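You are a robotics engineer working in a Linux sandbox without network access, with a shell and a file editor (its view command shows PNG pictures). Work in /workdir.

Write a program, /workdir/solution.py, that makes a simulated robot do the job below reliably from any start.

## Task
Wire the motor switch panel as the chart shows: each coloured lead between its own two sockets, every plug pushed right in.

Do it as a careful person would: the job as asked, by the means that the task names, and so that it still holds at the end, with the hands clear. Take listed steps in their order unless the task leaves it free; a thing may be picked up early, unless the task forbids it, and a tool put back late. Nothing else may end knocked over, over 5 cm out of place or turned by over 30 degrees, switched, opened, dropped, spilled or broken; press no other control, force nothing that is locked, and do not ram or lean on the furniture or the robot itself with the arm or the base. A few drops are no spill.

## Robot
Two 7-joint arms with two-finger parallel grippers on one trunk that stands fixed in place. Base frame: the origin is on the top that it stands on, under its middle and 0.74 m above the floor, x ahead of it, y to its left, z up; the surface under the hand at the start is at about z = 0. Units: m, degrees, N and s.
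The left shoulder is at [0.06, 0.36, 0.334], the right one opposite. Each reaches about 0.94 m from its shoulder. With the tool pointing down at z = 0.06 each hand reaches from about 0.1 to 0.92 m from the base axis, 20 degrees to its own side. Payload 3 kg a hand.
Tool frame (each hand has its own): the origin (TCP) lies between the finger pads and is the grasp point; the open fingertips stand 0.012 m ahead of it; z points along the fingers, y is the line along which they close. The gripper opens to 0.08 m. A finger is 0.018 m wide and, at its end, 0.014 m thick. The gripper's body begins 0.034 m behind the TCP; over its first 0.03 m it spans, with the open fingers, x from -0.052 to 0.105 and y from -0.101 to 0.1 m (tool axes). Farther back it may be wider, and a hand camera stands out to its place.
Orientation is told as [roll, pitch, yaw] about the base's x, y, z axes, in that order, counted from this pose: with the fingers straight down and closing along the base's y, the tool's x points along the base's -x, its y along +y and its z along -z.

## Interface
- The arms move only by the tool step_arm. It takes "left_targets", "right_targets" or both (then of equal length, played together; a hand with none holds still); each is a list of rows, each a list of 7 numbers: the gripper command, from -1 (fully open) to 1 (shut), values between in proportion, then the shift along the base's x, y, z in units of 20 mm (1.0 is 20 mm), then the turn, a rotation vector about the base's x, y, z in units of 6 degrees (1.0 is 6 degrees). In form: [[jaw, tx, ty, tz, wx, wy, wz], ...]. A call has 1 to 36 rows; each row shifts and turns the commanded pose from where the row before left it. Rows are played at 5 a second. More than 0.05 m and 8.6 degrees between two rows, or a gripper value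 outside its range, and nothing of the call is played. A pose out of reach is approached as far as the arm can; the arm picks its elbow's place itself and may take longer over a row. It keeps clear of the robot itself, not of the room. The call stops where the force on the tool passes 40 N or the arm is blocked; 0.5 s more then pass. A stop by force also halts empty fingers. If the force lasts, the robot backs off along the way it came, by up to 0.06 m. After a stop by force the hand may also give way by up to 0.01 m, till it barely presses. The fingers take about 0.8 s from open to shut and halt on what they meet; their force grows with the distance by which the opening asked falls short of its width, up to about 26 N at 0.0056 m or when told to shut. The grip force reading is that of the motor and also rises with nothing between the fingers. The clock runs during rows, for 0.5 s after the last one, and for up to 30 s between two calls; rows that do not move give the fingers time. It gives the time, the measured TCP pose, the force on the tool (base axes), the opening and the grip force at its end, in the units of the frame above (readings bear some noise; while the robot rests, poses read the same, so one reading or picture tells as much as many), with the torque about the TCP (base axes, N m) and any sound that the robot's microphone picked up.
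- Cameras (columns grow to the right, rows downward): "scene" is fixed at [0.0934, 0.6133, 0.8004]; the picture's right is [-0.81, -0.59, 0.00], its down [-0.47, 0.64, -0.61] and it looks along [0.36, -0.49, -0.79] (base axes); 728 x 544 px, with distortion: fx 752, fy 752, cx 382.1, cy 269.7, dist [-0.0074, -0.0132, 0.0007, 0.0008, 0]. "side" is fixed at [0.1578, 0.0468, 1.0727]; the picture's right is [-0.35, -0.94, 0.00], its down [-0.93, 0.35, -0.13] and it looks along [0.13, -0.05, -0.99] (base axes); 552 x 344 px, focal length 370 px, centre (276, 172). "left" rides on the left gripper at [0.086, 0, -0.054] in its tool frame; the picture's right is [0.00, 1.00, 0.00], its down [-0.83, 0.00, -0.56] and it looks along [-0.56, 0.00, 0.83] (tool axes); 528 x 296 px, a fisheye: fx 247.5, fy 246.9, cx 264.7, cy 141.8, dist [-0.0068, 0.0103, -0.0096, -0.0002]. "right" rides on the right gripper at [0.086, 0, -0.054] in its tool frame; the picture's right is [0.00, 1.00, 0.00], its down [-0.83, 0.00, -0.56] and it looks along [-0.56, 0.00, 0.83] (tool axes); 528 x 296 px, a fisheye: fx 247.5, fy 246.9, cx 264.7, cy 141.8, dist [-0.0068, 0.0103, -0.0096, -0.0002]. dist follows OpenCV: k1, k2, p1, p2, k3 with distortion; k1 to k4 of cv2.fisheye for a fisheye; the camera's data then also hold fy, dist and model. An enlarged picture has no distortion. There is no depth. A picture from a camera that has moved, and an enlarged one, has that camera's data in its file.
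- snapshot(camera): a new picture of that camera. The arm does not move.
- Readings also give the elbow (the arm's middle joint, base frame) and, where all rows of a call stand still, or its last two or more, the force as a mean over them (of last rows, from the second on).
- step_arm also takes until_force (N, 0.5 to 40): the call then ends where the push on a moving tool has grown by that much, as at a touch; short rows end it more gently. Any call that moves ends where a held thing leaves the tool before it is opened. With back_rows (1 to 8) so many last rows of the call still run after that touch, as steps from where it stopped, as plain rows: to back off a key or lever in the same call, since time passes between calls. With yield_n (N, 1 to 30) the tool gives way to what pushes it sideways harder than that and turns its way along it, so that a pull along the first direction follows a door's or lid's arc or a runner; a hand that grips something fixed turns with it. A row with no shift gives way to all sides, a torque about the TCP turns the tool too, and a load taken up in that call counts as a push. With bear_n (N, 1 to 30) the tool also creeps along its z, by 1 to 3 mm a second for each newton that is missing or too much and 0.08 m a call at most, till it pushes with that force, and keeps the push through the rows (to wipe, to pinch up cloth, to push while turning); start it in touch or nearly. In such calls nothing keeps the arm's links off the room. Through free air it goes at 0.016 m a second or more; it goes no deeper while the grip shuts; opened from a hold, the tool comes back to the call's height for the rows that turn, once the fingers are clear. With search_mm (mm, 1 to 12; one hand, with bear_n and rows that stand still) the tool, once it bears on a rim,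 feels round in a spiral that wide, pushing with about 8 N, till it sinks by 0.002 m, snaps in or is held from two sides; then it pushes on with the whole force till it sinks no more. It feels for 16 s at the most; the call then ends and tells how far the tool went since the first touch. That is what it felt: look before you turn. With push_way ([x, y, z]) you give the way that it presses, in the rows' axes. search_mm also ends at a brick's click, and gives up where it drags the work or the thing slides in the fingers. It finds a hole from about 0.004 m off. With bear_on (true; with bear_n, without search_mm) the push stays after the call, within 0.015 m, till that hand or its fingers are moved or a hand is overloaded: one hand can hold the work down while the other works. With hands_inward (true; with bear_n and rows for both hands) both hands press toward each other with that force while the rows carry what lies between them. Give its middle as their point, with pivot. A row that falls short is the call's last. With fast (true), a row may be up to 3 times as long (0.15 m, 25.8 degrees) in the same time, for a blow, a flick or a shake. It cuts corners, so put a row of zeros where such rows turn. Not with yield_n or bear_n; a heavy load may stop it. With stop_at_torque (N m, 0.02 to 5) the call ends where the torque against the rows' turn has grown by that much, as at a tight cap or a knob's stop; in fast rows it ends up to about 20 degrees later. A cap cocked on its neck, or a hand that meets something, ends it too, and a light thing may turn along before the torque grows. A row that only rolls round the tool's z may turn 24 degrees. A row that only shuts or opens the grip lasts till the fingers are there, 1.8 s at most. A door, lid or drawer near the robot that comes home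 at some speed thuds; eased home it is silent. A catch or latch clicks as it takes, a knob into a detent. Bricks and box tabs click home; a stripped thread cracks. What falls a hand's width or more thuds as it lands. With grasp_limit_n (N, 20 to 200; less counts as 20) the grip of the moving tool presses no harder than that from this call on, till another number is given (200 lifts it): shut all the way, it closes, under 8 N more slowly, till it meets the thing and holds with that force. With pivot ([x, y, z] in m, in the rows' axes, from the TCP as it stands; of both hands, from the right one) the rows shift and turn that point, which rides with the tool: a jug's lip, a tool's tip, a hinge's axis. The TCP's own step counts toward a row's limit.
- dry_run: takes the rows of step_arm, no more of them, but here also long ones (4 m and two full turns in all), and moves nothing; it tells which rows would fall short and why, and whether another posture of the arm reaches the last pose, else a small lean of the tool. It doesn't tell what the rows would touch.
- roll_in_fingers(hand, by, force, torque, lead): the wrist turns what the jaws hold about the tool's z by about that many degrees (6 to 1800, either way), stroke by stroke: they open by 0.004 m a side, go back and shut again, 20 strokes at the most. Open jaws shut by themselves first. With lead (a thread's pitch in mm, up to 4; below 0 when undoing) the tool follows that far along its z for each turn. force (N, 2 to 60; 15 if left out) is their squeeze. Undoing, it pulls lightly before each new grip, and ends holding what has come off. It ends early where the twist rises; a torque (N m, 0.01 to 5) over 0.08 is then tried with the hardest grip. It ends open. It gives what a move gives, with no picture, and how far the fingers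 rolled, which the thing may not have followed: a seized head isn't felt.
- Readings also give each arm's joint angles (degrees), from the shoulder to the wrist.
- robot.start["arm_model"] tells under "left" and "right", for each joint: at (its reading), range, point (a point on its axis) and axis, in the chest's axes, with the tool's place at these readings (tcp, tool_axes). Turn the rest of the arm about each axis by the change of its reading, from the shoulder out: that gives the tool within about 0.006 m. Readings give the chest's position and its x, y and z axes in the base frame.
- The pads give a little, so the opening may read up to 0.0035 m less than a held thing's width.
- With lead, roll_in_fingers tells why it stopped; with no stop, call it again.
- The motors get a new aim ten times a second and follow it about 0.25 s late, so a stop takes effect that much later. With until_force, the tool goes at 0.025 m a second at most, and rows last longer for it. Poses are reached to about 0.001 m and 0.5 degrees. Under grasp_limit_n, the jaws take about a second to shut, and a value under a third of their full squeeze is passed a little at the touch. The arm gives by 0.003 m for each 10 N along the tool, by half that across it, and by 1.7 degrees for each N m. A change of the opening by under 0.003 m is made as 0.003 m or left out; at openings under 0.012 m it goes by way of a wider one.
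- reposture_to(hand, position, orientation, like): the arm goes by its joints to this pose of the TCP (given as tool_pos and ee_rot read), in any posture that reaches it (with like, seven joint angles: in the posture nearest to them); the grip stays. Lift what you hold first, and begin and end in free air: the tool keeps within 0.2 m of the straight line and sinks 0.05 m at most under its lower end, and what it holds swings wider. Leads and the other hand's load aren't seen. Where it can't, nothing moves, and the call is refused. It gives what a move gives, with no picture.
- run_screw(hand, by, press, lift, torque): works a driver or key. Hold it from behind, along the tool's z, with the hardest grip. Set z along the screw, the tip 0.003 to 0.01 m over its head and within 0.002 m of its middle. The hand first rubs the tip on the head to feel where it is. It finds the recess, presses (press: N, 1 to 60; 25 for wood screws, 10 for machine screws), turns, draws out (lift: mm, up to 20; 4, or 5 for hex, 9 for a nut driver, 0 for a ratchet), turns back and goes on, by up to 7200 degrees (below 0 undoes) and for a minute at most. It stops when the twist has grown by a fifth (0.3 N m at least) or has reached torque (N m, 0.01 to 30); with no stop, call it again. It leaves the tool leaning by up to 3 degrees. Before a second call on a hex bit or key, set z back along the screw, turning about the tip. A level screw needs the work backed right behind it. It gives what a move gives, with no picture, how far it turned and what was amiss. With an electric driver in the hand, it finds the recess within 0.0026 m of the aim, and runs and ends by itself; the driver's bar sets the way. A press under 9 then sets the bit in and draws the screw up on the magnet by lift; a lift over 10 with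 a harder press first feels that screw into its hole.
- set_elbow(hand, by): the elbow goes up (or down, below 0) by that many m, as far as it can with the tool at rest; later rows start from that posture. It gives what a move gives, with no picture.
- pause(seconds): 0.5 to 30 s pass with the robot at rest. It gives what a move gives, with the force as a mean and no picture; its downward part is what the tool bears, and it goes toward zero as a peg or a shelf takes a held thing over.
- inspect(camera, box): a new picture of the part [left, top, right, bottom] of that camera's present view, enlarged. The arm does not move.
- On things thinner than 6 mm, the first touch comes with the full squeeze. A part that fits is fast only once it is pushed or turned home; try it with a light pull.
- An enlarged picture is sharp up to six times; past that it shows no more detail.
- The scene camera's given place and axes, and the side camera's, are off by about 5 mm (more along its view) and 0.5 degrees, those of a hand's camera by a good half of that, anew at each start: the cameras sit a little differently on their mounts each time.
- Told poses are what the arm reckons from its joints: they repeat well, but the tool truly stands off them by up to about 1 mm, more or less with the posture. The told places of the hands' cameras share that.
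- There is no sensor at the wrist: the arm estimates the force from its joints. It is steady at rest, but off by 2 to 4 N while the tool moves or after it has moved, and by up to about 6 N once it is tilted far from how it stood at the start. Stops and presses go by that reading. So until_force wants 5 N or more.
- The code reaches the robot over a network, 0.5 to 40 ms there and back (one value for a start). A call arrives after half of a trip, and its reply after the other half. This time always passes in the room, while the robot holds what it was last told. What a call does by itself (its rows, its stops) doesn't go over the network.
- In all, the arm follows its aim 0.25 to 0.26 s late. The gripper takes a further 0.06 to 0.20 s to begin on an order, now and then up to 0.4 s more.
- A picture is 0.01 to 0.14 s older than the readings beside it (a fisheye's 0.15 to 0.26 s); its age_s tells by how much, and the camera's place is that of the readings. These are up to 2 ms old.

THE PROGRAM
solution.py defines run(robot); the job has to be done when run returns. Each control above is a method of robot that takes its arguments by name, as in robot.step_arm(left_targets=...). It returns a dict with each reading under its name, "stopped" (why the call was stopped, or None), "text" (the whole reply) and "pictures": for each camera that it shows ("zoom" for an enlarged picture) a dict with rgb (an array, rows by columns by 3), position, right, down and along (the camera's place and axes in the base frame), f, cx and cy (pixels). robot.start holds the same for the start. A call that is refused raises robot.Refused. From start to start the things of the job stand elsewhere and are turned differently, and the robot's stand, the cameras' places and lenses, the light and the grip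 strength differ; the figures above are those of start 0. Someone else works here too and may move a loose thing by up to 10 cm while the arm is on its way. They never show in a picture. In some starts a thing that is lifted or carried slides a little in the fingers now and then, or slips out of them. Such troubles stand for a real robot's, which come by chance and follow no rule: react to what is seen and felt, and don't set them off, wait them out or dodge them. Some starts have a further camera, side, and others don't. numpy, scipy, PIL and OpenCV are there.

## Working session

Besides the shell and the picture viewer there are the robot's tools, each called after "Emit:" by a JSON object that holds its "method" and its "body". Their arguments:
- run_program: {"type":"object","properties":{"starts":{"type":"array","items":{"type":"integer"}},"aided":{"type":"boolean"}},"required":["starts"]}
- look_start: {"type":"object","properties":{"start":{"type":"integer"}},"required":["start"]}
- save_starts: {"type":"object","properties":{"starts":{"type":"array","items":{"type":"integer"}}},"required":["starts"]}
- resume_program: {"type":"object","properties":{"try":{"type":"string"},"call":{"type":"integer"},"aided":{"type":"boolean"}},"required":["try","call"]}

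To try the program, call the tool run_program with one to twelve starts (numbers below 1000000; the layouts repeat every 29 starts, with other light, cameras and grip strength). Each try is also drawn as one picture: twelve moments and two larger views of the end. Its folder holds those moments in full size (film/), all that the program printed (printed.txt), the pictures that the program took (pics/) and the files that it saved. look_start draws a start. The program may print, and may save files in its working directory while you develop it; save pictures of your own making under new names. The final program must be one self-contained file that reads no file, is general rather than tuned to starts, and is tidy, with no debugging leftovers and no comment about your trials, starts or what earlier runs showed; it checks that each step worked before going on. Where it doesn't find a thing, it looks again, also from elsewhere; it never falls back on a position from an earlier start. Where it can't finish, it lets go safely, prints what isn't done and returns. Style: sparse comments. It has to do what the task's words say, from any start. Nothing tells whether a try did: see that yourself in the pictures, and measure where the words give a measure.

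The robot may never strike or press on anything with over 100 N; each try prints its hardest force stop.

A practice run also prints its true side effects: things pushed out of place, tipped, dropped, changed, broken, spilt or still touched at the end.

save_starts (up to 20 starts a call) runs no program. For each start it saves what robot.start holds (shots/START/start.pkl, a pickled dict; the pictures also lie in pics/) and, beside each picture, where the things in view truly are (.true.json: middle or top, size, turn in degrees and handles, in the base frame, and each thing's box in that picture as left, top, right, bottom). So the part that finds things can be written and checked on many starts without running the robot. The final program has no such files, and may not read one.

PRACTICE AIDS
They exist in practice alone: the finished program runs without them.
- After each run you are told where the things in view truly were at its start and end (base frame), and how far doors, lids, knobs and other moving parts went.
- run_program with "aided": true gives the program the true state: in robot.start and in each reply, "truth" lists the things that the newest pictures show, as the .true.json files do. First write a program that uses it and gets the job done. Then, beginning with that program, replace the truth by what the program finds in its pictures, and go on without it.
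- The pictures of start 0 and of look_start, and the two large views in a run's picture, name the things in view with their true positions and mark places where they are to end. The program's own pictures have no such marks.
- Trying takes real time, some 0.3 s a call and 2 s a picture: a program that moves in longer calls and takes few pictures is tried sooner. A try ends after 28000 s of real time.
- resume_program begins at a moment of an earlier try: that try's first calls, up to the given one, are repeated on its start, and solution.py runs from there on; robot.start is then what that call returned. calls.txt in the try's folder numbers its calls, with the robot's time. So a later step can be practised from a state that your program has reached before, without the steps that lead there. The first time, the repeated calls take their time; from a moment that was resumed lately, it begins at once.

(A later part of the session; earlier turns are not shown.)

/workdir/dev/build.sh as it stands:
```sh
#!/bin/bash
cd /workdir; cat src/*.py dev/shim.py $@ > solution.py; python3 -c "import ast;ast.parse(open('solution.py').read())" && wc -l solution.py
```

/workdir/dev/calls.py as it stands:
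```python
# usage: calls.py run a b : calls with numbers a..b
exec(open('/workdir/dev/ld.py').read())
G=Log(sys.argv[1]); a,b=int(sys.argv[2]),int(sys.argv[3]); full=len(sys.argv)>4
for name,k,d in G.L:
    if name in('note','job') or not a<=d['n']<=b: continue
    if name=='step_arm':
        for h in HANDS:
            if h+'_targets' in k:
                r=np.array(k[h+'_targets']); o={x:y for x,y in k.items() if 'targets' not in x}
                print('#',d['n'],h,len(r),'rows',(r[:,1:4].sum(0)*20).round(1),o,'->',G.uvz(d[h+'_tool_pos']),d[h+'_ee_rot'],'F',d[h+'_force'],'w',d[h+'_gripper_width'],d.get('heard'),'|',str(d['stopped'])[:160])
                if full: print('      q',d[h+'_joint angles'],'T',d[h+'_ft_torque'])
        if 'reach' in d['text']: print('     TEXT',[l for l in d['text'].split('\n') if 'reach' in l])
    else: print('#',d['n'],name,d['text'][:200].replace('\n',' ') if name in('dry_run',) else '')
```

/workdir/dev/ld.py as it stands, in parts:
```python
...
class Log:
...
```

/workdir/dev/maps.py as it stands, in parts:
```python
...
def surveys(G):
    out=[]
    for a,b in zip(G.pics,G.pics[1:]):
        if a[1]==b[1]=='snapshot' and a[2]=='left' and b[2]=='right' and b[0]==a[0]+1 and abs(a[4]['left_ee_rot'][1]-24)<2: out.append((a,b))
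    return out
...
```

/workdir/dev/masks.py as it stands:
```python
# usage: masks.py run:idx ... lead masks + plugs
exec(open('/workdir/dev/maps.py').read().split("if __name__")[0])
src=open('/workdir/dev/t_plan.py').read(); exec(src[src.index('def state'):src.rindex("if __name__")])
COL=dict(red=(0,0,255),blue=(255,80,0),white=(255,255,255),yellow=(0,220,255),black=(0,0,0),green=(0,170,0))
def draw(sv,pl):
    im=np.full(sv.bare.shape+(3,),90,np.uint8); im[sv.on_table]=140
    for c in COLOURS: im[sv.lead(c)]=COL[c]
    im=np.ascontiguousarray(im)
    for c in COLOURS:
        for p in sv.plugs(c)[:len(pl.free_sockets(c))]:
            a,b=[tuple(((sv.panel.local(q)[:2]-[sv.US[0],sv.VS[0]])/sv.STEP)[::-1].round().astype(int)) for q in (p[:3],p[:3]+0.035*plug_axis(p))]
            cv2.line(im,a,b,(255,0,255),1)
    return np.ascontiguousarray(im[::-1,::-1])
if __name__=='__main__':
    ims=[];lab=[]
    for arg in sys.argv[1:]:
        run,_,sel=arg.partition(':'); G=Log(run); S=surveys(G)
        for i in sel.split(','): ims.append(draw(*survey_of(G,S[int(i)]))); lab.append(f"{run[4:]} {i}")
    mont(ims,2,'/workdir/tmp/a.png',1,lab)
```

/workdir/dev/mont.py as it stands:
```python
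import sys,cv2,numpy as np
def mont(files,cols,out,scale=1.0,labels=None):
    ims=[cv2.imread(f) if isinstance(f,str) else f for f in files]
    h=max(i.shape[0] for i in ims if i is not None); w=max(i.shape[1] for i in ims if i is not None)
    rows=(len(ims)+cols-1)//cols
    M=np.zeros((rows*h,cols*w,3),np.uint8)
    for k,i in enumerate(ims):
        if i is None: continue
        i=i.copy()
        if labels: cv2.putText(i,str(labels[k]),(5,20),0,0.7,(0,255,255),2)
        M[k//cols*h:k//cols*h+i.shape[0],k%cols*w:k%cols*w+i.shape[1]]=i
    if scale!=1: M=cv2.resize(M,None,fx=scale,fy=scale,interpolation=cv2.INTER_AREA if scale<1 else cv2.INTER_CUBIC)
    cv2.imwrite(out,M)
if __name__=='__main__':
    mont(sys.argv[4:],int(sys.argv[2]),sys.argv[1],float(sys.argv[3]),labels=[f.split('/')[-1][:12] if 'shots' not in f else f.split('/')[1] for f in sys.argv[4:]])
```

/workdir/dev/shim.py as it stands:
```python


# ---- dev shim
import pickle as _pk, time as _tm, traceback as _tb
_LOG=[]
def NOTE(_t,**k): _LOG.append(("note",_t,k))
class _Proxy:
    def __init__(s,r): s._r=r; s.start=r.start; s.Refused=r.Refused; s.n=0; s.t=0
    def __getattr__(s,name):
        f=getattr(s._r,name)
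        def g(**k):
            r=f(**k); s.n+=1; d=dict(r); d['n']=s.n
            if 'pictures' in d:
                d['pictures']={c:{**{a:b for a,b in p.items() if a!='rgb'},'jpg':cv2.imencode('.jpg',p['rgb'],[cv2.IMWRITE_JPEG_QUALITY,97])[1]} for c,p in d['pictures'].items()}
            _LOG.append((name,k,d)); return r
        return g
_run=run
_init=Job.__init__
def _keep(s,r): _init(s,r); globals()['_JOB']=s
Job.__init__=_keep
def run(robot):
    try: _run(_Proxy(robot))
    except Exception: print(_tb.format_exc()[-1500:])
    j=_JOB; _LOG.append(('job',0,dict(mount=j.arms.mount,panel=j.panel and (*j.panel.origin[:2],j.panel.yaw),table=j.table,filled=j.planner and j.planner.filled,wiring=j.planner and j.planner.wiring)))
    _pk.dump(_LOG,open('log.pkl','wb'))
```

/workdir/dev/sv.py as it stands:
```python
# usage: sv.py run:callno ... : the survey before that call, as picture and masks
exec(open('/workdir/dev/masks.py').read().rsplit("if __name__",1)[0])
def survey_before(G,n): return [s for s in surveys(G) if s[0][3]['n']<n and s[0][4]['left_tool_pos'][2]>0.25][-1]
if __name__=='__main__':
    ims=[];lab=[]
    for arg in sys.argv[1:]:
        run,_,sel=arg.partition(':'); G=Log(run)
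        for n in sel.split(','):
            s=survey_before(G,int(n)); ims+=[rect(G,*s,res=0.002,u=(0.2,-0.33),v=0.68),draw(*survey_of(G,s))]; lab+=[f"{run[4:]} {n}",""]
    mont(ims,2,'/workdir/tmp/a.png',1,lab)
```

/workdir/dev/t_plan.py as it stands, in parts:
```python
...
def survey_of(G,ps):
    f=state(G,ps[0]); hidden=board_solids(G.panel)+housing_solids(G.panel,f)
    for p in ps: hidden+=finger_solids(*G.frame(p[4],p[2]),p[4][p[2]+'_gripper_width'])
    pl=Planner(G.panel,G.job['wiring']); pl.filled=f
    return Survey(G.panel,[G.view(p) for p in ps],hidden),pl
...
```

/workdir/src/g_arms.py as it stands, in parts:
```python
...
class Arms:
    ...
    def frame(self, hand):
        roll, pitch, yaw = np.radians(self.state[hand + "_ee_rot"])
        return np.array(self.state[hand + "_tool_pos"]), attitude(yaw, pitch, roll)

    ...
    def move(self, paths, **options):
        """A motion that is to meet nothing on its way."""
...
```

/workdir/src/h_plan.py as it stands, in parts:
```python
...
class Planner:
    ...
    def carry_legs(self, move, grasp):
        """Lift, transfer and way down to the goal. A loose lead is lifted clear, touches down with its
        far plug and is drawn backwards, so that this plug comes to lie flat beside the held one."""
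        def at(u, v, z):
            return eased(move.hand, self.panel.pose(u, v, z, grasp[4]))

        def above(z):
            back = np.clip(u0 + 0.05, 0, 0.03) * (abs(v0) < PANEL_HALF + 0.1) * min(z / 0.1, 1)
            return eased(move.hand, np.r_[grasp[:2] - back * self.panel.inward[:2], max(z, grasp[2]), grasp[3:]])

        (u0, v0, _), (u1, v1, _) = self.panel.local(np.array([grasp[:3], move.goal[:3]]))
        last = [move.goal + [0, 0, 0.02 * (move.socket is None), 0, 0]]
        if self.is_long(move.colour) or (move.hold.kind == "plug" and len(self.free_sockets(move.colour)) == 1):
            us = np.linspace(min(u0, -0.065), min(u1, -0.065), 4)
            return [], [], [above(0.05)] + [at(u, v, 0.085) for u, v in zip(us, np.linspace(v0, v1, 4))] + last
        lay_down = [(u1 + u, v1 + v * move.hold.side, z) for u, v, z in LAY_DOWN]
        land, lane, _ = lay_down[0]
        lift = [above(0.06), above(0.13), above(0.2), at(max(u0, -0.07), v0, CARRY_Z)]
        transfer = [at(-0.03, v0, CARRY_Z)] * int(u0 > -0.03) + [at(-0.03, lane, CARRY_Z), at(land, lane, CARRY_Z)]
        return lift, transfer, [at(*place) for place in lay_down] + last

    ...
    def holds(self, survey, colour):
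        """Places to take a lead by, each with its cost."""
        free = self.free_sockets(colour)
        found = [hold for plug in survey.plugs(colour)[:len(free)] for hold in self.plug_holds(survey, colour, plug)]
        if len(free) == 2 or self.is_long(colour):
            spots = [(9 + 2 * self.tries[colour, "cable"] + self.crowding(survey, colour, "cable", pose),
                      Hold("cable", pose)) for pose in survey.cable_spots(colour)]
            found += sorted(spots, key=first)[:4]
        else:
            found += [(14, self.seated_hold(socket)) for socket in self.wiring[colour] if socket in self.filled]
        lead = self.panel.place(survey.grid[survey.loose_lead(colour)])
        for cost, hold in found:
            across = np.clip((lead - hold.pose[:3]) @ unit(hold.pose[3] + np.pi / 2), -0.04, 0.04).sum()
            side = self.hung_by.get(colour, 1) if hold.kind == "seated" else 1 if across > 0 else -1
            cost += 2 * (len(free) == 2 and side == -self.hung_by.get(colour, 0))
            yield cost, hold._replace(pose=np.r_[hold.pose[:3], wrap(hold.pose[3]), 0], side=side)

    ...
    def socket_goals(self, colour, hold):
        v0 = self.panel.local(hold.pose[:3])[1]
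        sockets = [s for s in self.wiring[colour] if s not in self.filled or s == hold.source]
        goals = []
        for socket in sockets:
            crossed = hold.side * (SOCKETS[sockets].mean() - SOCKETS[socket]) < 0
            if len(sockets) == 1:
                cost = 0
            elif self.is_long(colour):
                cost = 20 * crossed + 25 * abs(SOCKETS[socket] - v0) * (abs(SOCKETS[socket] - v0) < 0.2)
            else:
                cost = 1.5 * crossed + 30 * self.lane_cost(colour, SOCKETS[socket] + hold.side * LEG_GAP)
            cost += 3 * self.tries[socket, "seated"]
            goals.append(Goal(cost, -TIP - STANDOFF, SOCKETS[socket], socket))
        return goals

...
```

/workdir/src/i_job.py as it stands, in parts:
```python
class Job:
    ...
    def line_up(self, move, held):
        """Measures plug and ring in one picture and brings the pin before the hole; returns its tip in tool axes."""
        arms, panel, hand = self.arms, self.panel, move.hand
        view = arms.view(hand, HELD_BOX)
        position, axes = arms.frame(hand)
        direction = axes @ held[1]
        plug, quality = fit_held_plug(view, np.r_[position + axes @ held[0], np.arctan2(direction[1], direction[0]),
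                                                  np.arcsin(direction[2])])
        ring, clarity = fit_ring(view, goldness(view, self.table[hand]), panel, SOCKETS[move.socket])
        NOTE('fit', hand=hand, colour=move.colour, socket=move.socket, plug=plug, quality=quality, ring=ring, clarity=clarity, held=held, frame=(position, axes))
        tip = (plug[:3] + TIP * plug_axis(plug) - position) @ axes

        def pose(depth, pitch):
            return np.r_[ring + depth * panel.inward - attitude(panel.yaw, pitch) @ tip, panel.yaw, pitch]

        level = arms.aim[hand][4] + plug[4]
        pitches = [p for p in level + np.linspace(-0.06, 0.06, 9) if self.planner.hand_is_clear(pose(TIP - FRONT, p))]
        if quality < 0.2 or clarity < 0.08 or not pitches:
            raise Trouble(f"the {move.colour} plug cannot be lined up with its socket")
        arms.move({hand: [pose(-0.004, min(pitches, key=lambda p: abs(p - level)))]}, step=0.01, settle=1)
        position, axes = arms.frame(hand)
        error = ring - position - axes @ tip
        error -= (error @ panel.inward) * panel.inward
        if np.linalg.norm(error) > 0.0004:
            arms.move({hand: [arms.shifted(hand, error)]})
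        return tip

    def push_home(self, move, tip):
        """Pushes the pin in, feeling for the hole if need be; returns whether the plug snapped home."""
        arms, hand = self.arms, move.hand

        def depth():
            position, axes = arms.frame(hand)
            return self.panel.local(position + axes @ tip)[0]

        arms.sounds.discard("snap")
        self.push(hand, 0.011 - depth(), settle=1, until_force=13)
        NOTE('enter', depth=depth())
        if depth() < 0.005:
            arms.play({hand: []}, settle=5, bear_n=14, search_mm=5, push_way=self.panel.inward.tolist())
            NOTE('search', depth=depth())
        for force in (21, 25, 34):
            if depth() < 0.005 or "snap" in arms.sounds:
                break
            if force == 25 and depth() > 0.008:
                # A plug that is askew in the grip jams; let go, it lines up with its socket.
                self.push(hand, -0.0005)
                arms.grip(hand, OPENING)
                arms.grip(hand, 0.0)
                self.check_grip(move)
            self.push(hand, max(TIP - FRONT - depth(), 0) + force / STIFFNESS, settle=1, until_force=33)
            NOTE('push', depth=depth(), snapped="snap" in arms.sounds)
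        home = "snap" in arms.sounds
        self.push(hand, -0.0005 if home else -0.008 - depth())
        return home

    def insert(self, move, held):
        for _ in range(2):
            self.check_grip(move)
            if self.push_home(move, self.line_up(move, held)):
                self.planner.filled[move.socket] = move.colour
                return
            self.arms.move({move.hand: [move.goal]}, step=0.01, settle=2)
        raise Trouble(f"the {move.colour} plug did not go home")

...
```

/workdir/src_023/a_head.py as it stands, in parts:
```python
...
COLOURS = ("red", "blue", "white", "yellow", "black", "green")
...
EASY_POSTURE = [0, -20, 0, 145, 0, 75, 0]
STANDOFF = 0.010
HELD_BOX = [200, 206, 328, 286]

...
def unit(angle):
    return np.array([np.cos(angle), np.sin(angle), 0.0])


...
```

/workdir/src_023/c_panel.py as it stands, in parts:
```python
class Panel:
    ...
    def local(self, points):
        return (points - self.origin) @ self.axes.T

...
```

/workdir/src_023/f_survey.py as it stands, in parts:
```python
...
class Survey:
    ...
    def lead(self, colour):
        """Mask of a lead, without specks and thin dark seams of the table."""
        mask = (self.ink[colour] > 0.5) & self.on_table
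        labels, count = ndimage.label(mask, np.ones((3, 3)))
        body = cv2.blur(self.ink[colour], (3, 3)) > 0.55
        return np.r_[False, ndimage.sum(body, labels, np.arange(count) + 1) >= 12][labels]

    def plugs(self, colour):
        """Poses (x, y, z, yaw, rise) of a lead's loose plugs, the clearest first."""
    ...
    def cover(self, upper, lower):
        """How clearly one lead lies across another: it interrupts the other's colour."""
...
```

```bash
cd /workdir; cat dev/zooms.py | head -20; python3 dev/zooms.py 027_start21:134,158,166,201; cp tmp/a.png tmp/b.png; python3 dev/sv.py 027_start21:127,151,193; python3 dev/calls.py 027_start21 127 146 q | cut -c1-260
```

```text
# usage: zooms.py run:n ... (n = call number of the inspect, or all)
exec(open('/workdir/dev/ld.py').read())
def fits(run):
    G=Log(run); out=[]
    for i,(name,k,d) in enumerate(G.L):
        if name=='note' and k=='fit':
            p=[p for p in G.pics if p[0]<i and p[1]=='inspect'][-1]; out.append((G,p,d))
    return out
def draw(G,p,plug,ring=None):
    V=G.view(p); im=bgr(V.rgb*1.3); pts,_=plug_outline(V,plug[None])
    for q in V.project(pts[0]): cv2.circle(im,tuple(q.round().astype(int)),2,(255,0,255),-1)
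    for q in V.project(plug[:3]+np.array([[TIP],[0.018]])*plug_axis(plug)): cv2.circle(im,tuple(q.round().astype(int)),2,(0,255,255),-1)
    if ring is not None:
        t=np.linspace(0,6.28,16)[:,None]
        for q in V.project(ring+RING*(np.cos(t)*G.panel.left+np.sin(t)*UP)): cv2.circle(im,tuple(q.round().astype(int)),1,(0,255,0),-1)
    return im
if __name__=='__main__':
    ims=[];lab=[]
    for arg in sys.argv[1:]:
        run,_,sel=arg.partition(':')
# 127 dry_run every row is in reach
# 128 right 3 rows [ 11.7   0.4 -42.9] {} -> [-24.7 376.8  62.9] [0.1, -7.6, 1.3] F [1.0, -1.3, 1.0] w 0.0345 None | None
      q [54.7, 61.5, 16.1, 64.7, -26.0, 53.7, 76.1] T [0.34, 0.04, -0.09]
# 129 right 10 rows [ -0.1  -1.1 -48.8] {'until_force': 10} -> [-25.5 374.5  13.3] [0.0, -7.6, 1.4] F [0.1, -0.6, 1.4] w 0.0345 None | None
      q [55.6, 66.9, 14.9, 62.2, -26.4, 50.7, 76.5] T [0.32, 0.06, -0.09]
# 130 right 1 rows [0. 0. 0.] {} -> [-25.5 374.5  13.3] [0.0, -7.6, 1.4] F [-0.1, -0.9, 1.2] w 0.0108 None | None
      q [55.6, 66.9, 14.9, 62.2, -26.4, 50.7, 76.4] T [0.33, 0.04, -0.09]
# 131 right 14 rows [  0.    0.  321.7] {} -> [-25.1 374.8 334.8] [0.0, -16.3, 0.3] F [0.9, -0.5, -0.1] w 0.0106 None | None
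      q [57.3, 42.1, 16.7, 59.5, -27.3, 75.1, 75.1] T [0.15, 0.03, -0.15]
# 132 right 24 rows [  30.1 -292.6    0. ] {} -> [  3.7  82.7 334.4] [0.1, -7.7, 0.0] F [-1.8, -0.9, 0.6] w 0.0106 None | None
      q [34.4, -2.7, 14.1, 122.7, -6.2, 54.9, 51.8] T [0.17, -0.11, 0.02]
# 133 right 20 rows [ -49.9  -25.2 -287.8] {} -> [-46.2  57.1  47.5] [0.0, -7.5, 0.1] F [0.3, -1.4, 1.0] w 0.0106 None | None
      q [39.5, 24.0, 6.8, 138.1, -33.0, 15.0, 77.3] T [0.25, 0.13, -0.03]
# 134 inspect 
# 135 right 3 rows [ 1.  -0.  10.4] {} -> [-45.4  56.7  58. ] [0.2, 0.4, 0.2] F [0.9, -0.3, -1.0] w 0.0106 None | None
      q [27.5, 23.7, 18.9, 136.6, -19.1, 22.0, 62.5] T [0.22, 0.19, -0.05]
# 136 right 1 rows [-0.   0.3 -0.3] {} -> [-45.4  57.7  57.7] [0.2, 0.4, 0.2] F [0.9, -0.8, -0.6] w 0.0106 None | None
      q [27.7, 23.8, 18.8, 136.5, -19.2, 22.1, 62.7] T [0.25, 0.19, -0.04]
# 137 right 5 rows [15.   0.1  0. ] {'until_force': 13} -> [-37.8  57.7  57.5] [0.2, 0.3, 0.2] F [-1.6, -1.6, 0.2] w 0.0106 None | stopped in row 5 (right hand): the force on the tool changed by as much as was asked; the commanded pose now lies on the row's li
      q [27.3, 24.3, 18.6, 135.5, -19.1, 22.5, 61.9] T [0.35, 0.01, 0.04]
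# 138 right 5 rows [0. 0. 0.] {'bear_n': 14, 'search_mm': 5, 'push_way': [0.9999909296451504, 0.004259181544372767, 0.0]} -> [-34.1  59.   51.9] [0.3, 0.9, 0.4] F [-8.6, -3.1, 1.5] w 0.0106 None | None
      q [27.5, 25.6, 18.2, 134.5, -18.4, 22.4, 60.7] T [0.2, 0.28, -0.11]
# 139 right 7 rows [22.8  0.1  0. ] {'until_force': 33} -> [-9.6 59.3 53. ] [0.3, 0.8, 0.2] F [-4.7, -2.0, 2.8] w 0.0103 None | None
      q [26.3, 27.2, 17.8, 131.2, -18.1, 24.2, 58.7] T [0.33, 0.08, -0.01]
# 140 right 2 rows [4.9 0.  0. ] {} -> [-9.4 59.4 52.9] [0.2, 0.5, 0.0] F [-15.1, -4.5, 4.0] w 0.0103 None | None
      q [26.6, 27.1, 17.5, 131.3, -18.4, 23.9, 59.3] T [0.39, -0.22, -0.23]
# 141 right 1 rows [0. 0. 0.] {} -> [-9.4 59.3 52.6] [0.2, 0.4, 0.0] F [0.1, -1.3, 1.4] w 0.0203 None | None
      q [26.7, 27.2, 17.4, 131.3, -18.4, 23.9, 59.3] T [0.33, 0.06, 0.03]
# 142 right 1 rows [0. 0. 0.] {} -> [-9.4 59.3 52.6] [0.2, 0.4, 0.0] F [-0.1, -1.1, 1.5] w 0.0 None | None
      q [26.8, 27.2, 17.3, 131.3, -18.4, 23.9, 59.3] T [0.32, 0.04, 0.04]
# 143 right 1 rows [0. 0. 0.] {} -> [-9.4 59.3 52.6] [0.2, 0.5, 0.0] F [-0.1, -1.2, 1.5] w 0.0199 None | None
      q [26.7, 27.2, 17.4, 131.3, -18.4, 23.9, 59.3] T [0.32, 0.04, 0.03]
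# 144 right 2 rows [ 0.  0. 35.] {} -> [-7.5 59.7 79.5] [0.4, 0.7, 0.1] F [-0.6, -1.5, 0.0] w 0.0199 None | stopped in row 2 (right hand): the force on the tool passed its limit at 40 N (the readings are from after the stop); the commanded pose is now the meas
      q [24.8, 23.5, 19.7, 131.8, -15.5, 27.1, 56.8] T [0.22, 0.08, 0.13]
# 145 left 15 rows [ 107.9 -321.1  -35. ] {} -> [  1.6 359.2 299.3] [-0.2, 24.3, 0.3] F [0.1, -1.8, -1.3] w 0.0203 None | None
      q [-25.0, -15.2, 28.7, 135.6, 8.1, 82.3, -1.1] T [0.07, -0.13, 0.01]
# 145 right 15 rows [   9.3 -419.7  220.5] {} -> [  -0.5 -360.8  299.7] [0.2, 24.0, 0.5] F [0.3, -0.3, 0.2] w 0.0199 None | None
      q [-5.1, -13.2, -0.2, 135.6, -2.2, 81.5, -5.0] T [0.3, 0.08, 0.16]
# 146 snapshot 
```

View /workdir/tmp/b.png

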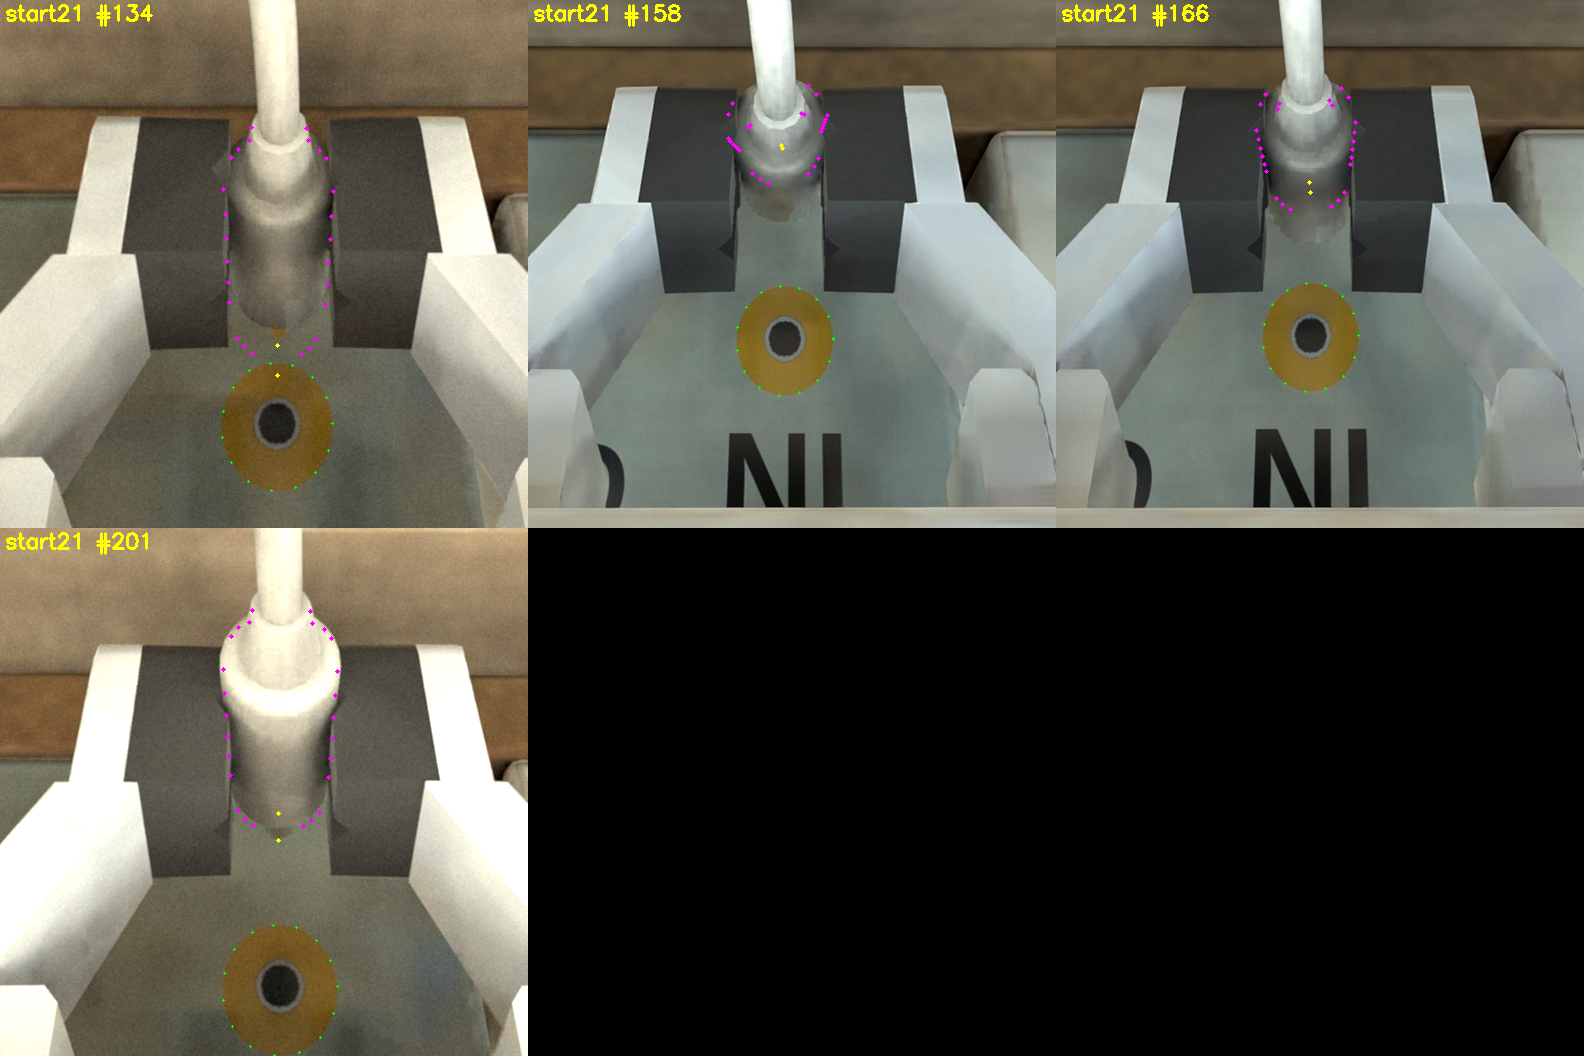

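View /workdir/tmp/a.png

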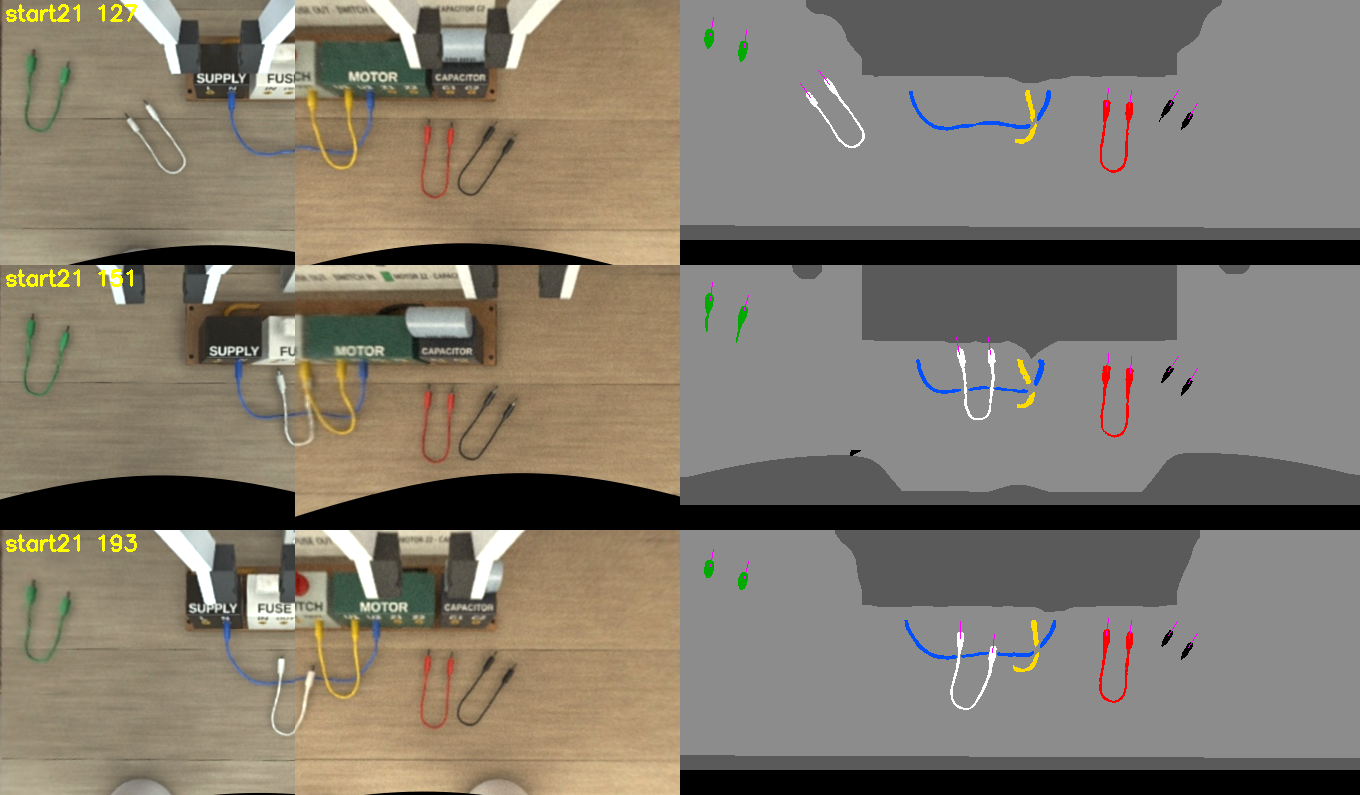

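```bash
cd /workdir; cat > dev/t_enter.py <<'EOF'
exec(open('/workdir/dev/ld.py').read())
import os
runs=[r for r in sorted(os.listdir('/workdir/runs')) if any(r.startswith(p) for p in sys.argv[1:]) and os.path.exists(f'/workdir/runs/{r}/log.pkl')]
tot=Counter(); bad=Counter(); L=[]
for r in runs:
    G=Log(r); fit=None
    for name,k,d in G.L:
        if name not in('note','job'): last=d
        if name=='note' and k=='fit': fit=(last['n'],d)
        if name=='note' and k=='enter' and fit:
            n,f=fit; key=(f['colour'],f['socket']); tot[key]+=1
            if d['depth']<0.005: bad[key]+=1; L.append(f"{r}:{n} {key} rise {np.degrees(f['plug'][4]):.1f} q {f['quality']:.2f} depth {d['depth']*1000:.1f}")
            fit=None
for k in sorted(tot): print(k,bad[k],'/',tot[k])
print('\n'.join(L))
EOF
python3 dev/t_enter.py 022 023 026 027; cat dev/t_fiterr.py
```

```text
('black', 8) 3 / 46
('black', 10) 6 / 43
('blue', 1) 2 / 37
('blue', 7) 3 / 37
('green', 9) 1 / 39
('green', 11) 0 / 39
('red', 0) 3 / 37
('red', 2) 1 / 40
('white', 3) 1 / 37
('white', 4) 6 / 41
('yellow', 5) 3 / 45
('yellow', 6) 3 / 45
022_start1:171 ('red', 0) rise -0.2 q 0.90 depth 3.6
022_start1:211 ('black', 8) rise 0.3 q 0.97 depth 2.8
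022_start27:53 ('blue', 7) rise 0.2 q 0.92 depth 2.3
022_start28:171 ('red', 0) rise 0.5 q 0.93 depth 1.5
023_start29:54 ('blue', 7) rise 0.6 q 0.91 depth 3.1
023_start31:404 ('black', 8) rise -0.1 q 0.97 depth 3.6
023_start31:889 ('yellow', 5) rise -3.9 q 0.75 depth 1.2
023_start31:951 ('yellow', 6) rise 7.9 q 0.71 depth 2.5
023_start31:1193 ('yellow', 5) rise 14.6 q 0.64 depth 4.1
023_start32:114 ('yellow', 5) rise -0.9 q 0.80 depth 3.1
023_start32:154 ('white', 3) rise -1.8 q 0.67 depth 1.7
023_start35:92 ('yellow', 6) rise -0.0 q 0.89 depth 2.7
023_start36:88 ('blue', 1) rise 0.3 q 0.93 depth 3.3
026_start2:95 ('yellow', 6) rise -0.5 q 0.91 depth 2.0
026_start2:151 ('white', 4) rise -0.1 q 0.68 depth 0.7
026_start2:230 ('red', 2) rise 0.3 q 0.80 depth 1.7
026_start2:272 ('black', 10) rise 3.2 q 0.86 depth 1.2
026_start20:72 ('blue', 1) rise -0.2 q 0.91 depth 2.3
026_start20:191 ('red', 0) rise 0.2 q 0.89 depth 3.4
026_start20:293 ('green', 9) rise 3.7 q 0.64 depth 1.1
027_start21:134 ('white', 4) rise 7.8 q 0.54 depth 3.3
027_start21:158 ('white', 4) rise -15.5 q 0.50 depth 0.3
027_start21:166 ('white', 4) rise -6.1 q 0.57 depth 1.8
027_start23:53 ('blue', 7) rise -0.2 q 0.93 depth 2.7
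027_start23:233 ('black', 10) rise -0.1 q 0.79 depth 0.9
027_start30:232 ('black', 10) rise 2.8 q 0.78 depth 0.8
027_start33:209 ('black', 10) rise -0.4 q 0.67 depth 0.7
027_start37:143 ('white', 4) rise -3.9 q 0.57 depth -1.0
027_start37:289 ('black', 10) rise 1.3 q 0.79 depth -0.3
027_start37:470 ('black', 8) rise 1.8 q 0.96 depth 2.5
027_start55:155 ('white', 4) rise 2.2 q 0.71 depth 3.2
027_start60:249 ('black', 10) rise 1.0 q 0.82 depth 1.2
exec(open('/workdir/dev/ld.py').read())
E=[]
for run in sorted(glob.glob('/workdir/runs/02[2-9]_*')+glob.glob('/workdir/runs/03*')):
    run=run.split('/')[-1]
    try: G=Log(run)
    except Exception: continue
    for i,(nm,k,d) in enumerate(G.L):
        if nm not in('note','job'): last=d
        if nm=='note' and k=='fit':
            T=[t for t in last.get('truth',[]) if t['name']==d['colour']+' plug']
            if T:
                t=min(T,key=lambda t:np.linalg.norm(t['centre']-d['plug'][:3])); e=(d['plug'][:3]-t['centre'])*1000
                E.append((run,last['n'],d['colour'],e,np.degrees(d['plug'][4]),t['tilt']-90,d['quality']))
print(len(E),'err pct',np.percentile([abs(e[3][0]) for e in E],[50,90,95,99]))
for e in E:
    if abs(e[3][0])>3 or abs(e[4]-e[5])>2.5: print(e[0],e[1],e[2],e[3].round(1),round(e[4],1),e[5],round(e[6],2))
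```

```bash
cd /workdir; cp -r src src_027; python3 - <<'EOF'
import re
p='src/h_plan.py'; s=open(p).read()
s=s.replace('''            side = self.hung_by.get(colour, 1) if hold.kind == "seated" else 1 if across > 0 else -1
''','''            side = 1 if across > 0 else -1
            if hold.kind == "seated":
                side = self.hung_by.get(colour, 1) * (-1) ** self.tries[colour, "seated"]
''')
s=s.replace('''            cost += 3 * self.tries[socket, "seated"]
''','''            cost += 3 * (self.tries[socket, "seated"] - min(self.tries[s, "seated"] for s in sockets))
            cost += 5 * self.tries[colour, "seated"] * (hold.kind == "seated")
''')
s=s.replace('''last = [move.goal + [0, 0, 0.02 * (move.socket is None), 0, 0]]''','''last = [move.goal + [0, 0, HOVER, 0, 0]]''')
open(p,'w').write(s)
p='src/a_head.py'; s=open(p).read()
s=s.replace('STANDOFF = 0.010\n','STANDOFF, HOVER = 0.010, 0.014\n')
open(p,'w').write(s)
p='src/i_job.py'; s=open(p).read()
s=s.replace('''        view = arms.view(hand, HELD_BOX)
        position, axes = arms.frame(hand)
        direction''','''        before_ring = arms.view(hand, HELD_BOX)
        arms.move({hand: [move.goal]}, step=0.01, settle=2)
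        view = arms.view(hand, HELD_BOX)
        position, axes = arms.frame(hand)
        direction''')
s=s.replace('''self.arms.move({move.hand: [move.goal]}, step=0.01, settle=2)
        raise''','''self.arms.move({move.hand: [move.goal + [0, 0, HOVER, 0, 0]]}, step=0.01, settle=2)
        raise''')
s=s.replace('''            if depth() < 0.005 or "snap" in arms.sounds:
                break''','''            if not 0.005 < depth() < 0.024 or "snap" in arms.sounds:
                break''')
open(p,'w').write(s)
EOF
diff src_027 src; cat dev/masks.py | head -40
```

```text
diff src_027/a_head.py src/a_head.py
34c34
< STANDOFF = 0.010
---
> STANDOFF, HOVER = 0.010, 0.014
diff src_027/h_plan.py src/h_plan.py
150c150
<         last = [move.goal + [0, 0, 0.02 * (move.socket is None), 0, 0]]
---
>         last = [move.goal + [0, 0, HOVER, 0, 0]]
191c191,193
<             side = self.hung_by.get(colour, 1) if hold.kind == "seated" else 1 if across > 0 else -1
---
>             side = 1 if across > 0 else -1
>             if hold.kind == "seated":
>                 side = self.hung_by.get(colour, 1) * (-1) ** self.tries[colour, "seated"]
251c253,254
<             cost += 3 * self.tries[socket, "seated"]
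---
>             cost += 3 * (self.tries[socket, "seated"] - min(self.tries[s, "seated"] for s in sockets))
>             cost += 5 * self.tries[colour, "seated"] * (hold.kind == "seated")
diff src_027/i_job.py src/i_job.py
178a179,180
>         before_ring = arms.view(hand, HELD_BOX)
>         arms.move({hand: [move.goal]}, step=0.01, settle=2)
218c220
<             if depth() < 0.005 or "snap" in arms.sounds:
---
>             if not 0.005 < depth() < 0.024 or "snap" in arms.sounds:
238c240
<             self.arms.move({move.hand: [move.goal]}, step=0.01, settle=2)
---
>             self.arms.move({move.hand: [move.goal + [0, 0, HOVER, 0, 0]]}, step=0.01, settle=2)
# usage: masks.py run:idx ... lead masks + plugs
exec(open('/workdir/dev/maps.py').read().split("if __name__")[0])
src=open('/workdir/dev/t_plan.py').read(); exec(src[src.index('def state'):src.rindex("if __name__")])
COL=dict(red=(0,0,255),blue=(255,80,0),white=(255,255,255),yellow=(0,220,255),black=(0,0,0),green=(0,170,0))
def draw(sv,pl):
    im=np.full(sv.bare.shape+(3,),90,np.uint8); im[sv.on_table]=140
    for c in COLOURS: im[sv.lead(c)]=COL[c]
    im=np.ascontiguousarray(im)
    for c in COLOURS:
        for p in sv.plugs(c)[:len(pl.free_sockets(c))]:
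            a,b=[tuple(((sv.panel.local(q)[:2]-[sv.US[0],sv.VS[0]])/sv.STEP)[::-1].round().astype(int)) for q in (p[:3],p[:3]+0.035*plug_axis(p))]
            cv2.line(im,a,b,(255,0,255),1)
    return np.ascontiguousarray(im[::-1,::-1])
if __name__=='__main__':
    ims=[];lab=[]
    for arg in sys.argv[1:]:
        run,_,sel=arg.partition(':'); G=Log(run); S=surveys(G)
        for i in sel.split(','): ims.append(draw(*survey_of(G,S[int(i)]))); lab.append(f"{run[4:]} {i}")
    mont(ims,2,'/workdir/tmp/a.png',1,lab)
```

```bash
cd /workdir; cat > dev/t_cover.py <<'EOF'
exec(open('/workdir/dev/sv.py').read().rsplit("if __name__",1)[0])
import os
def cover2(s,upper,lower):
    below, spanned = s.ink[lower], 0.0
    for angle in np.linspace(0, np.pi, 8, endpoint=False):
        shift = 3 * unit(angle)[:2]
        ends = [cv2.warpAffine(below, np.c_[np.eye(2), side * shift], below.shape[::-1]) for side in (-1, 1)]
        spanned = np.maximum(spanned, np.minimum(*ends))
    ends = [s.panel.local(pose[:3]) for pose in s.plugs(upper)[:2]]
    near=sum(np.linalg.norm(s.grid - end, axis=-1) for end in ends) < 0.4 if len(ends)==2 else s.lead(upper)
    return float((np.maximum(spanned - below - 0.2, 0) * s.ink[upper] * near).sum())
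runs=[r for r in sorted(os.listdir('/workdir/runs')) if r[:3] in('023','026','027')]
for r in runs:
    G=Log(r); sv,pl=survey_of(G,surveys(G)[0]); out=[]
    for a,b in product(COLOURS,COLOURS):
        if a!=b:
            c1,c2=sv.cover(a,b),cover2(sv,a,b)
            if max(c1,c2)>0.25: out.append(f"{a}>{b} {c1:.1f}/{c2:.1f}")
    print(r,'; '.join(out))
EOF
python3 dev/t_cover.py
```

```text
023_start29 blue>black 0.3/0.3
023_start31 
023_start32 
023_start34 green>blue 0.2/0.3
023_start35 
023_start36 blue>black 2.6/2.8
023_start38 blue>black 0.5/0.5
023_start39 green>blue 0.3/0.8; green>black 0.1/0.3
023_start40 
023_start41 blue>black 0.5/0.5
026_start13 blue>black 0.3/0.3
026_start14 blue>black 0.8/0.8
026_start15 blue>black 0.6/0.6
026_start16 blue>black 0.8/0.8; green>blue 0.0/0.5
026_start17 blue>black 0.7/0.7
026_start18 blue>black 0.5/0.5
026_start2 blue>black 1.0/1.0
026_start20 blue>black 0.6/0.6
026_start24 
026_start25 blue>red 0.8/0.9; blue>black 0.5/0.6
027_start21 
027_start22 blue>black 0.3/0.3
027_start23 blue>black 0.6/0.6
027_start30 
027_start33 blue>red 0.4/0.4; blue>black 0.3/0.3
027_start37 
027_start45 blue>black 0.5/0.5
027_start48 blue>black 0.3/0.4
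027_start55 blue>black 0.3/0.3; green>white 0.2/0.3
027_start56 blue>black 0.4/0.4
027_start57 blue>black 0.5/0.5
027_start60 blue>black 0.3/0.3
```

```bash
cd /workdir; bash dev/build.sh
```

```text
1434 solution.py
```

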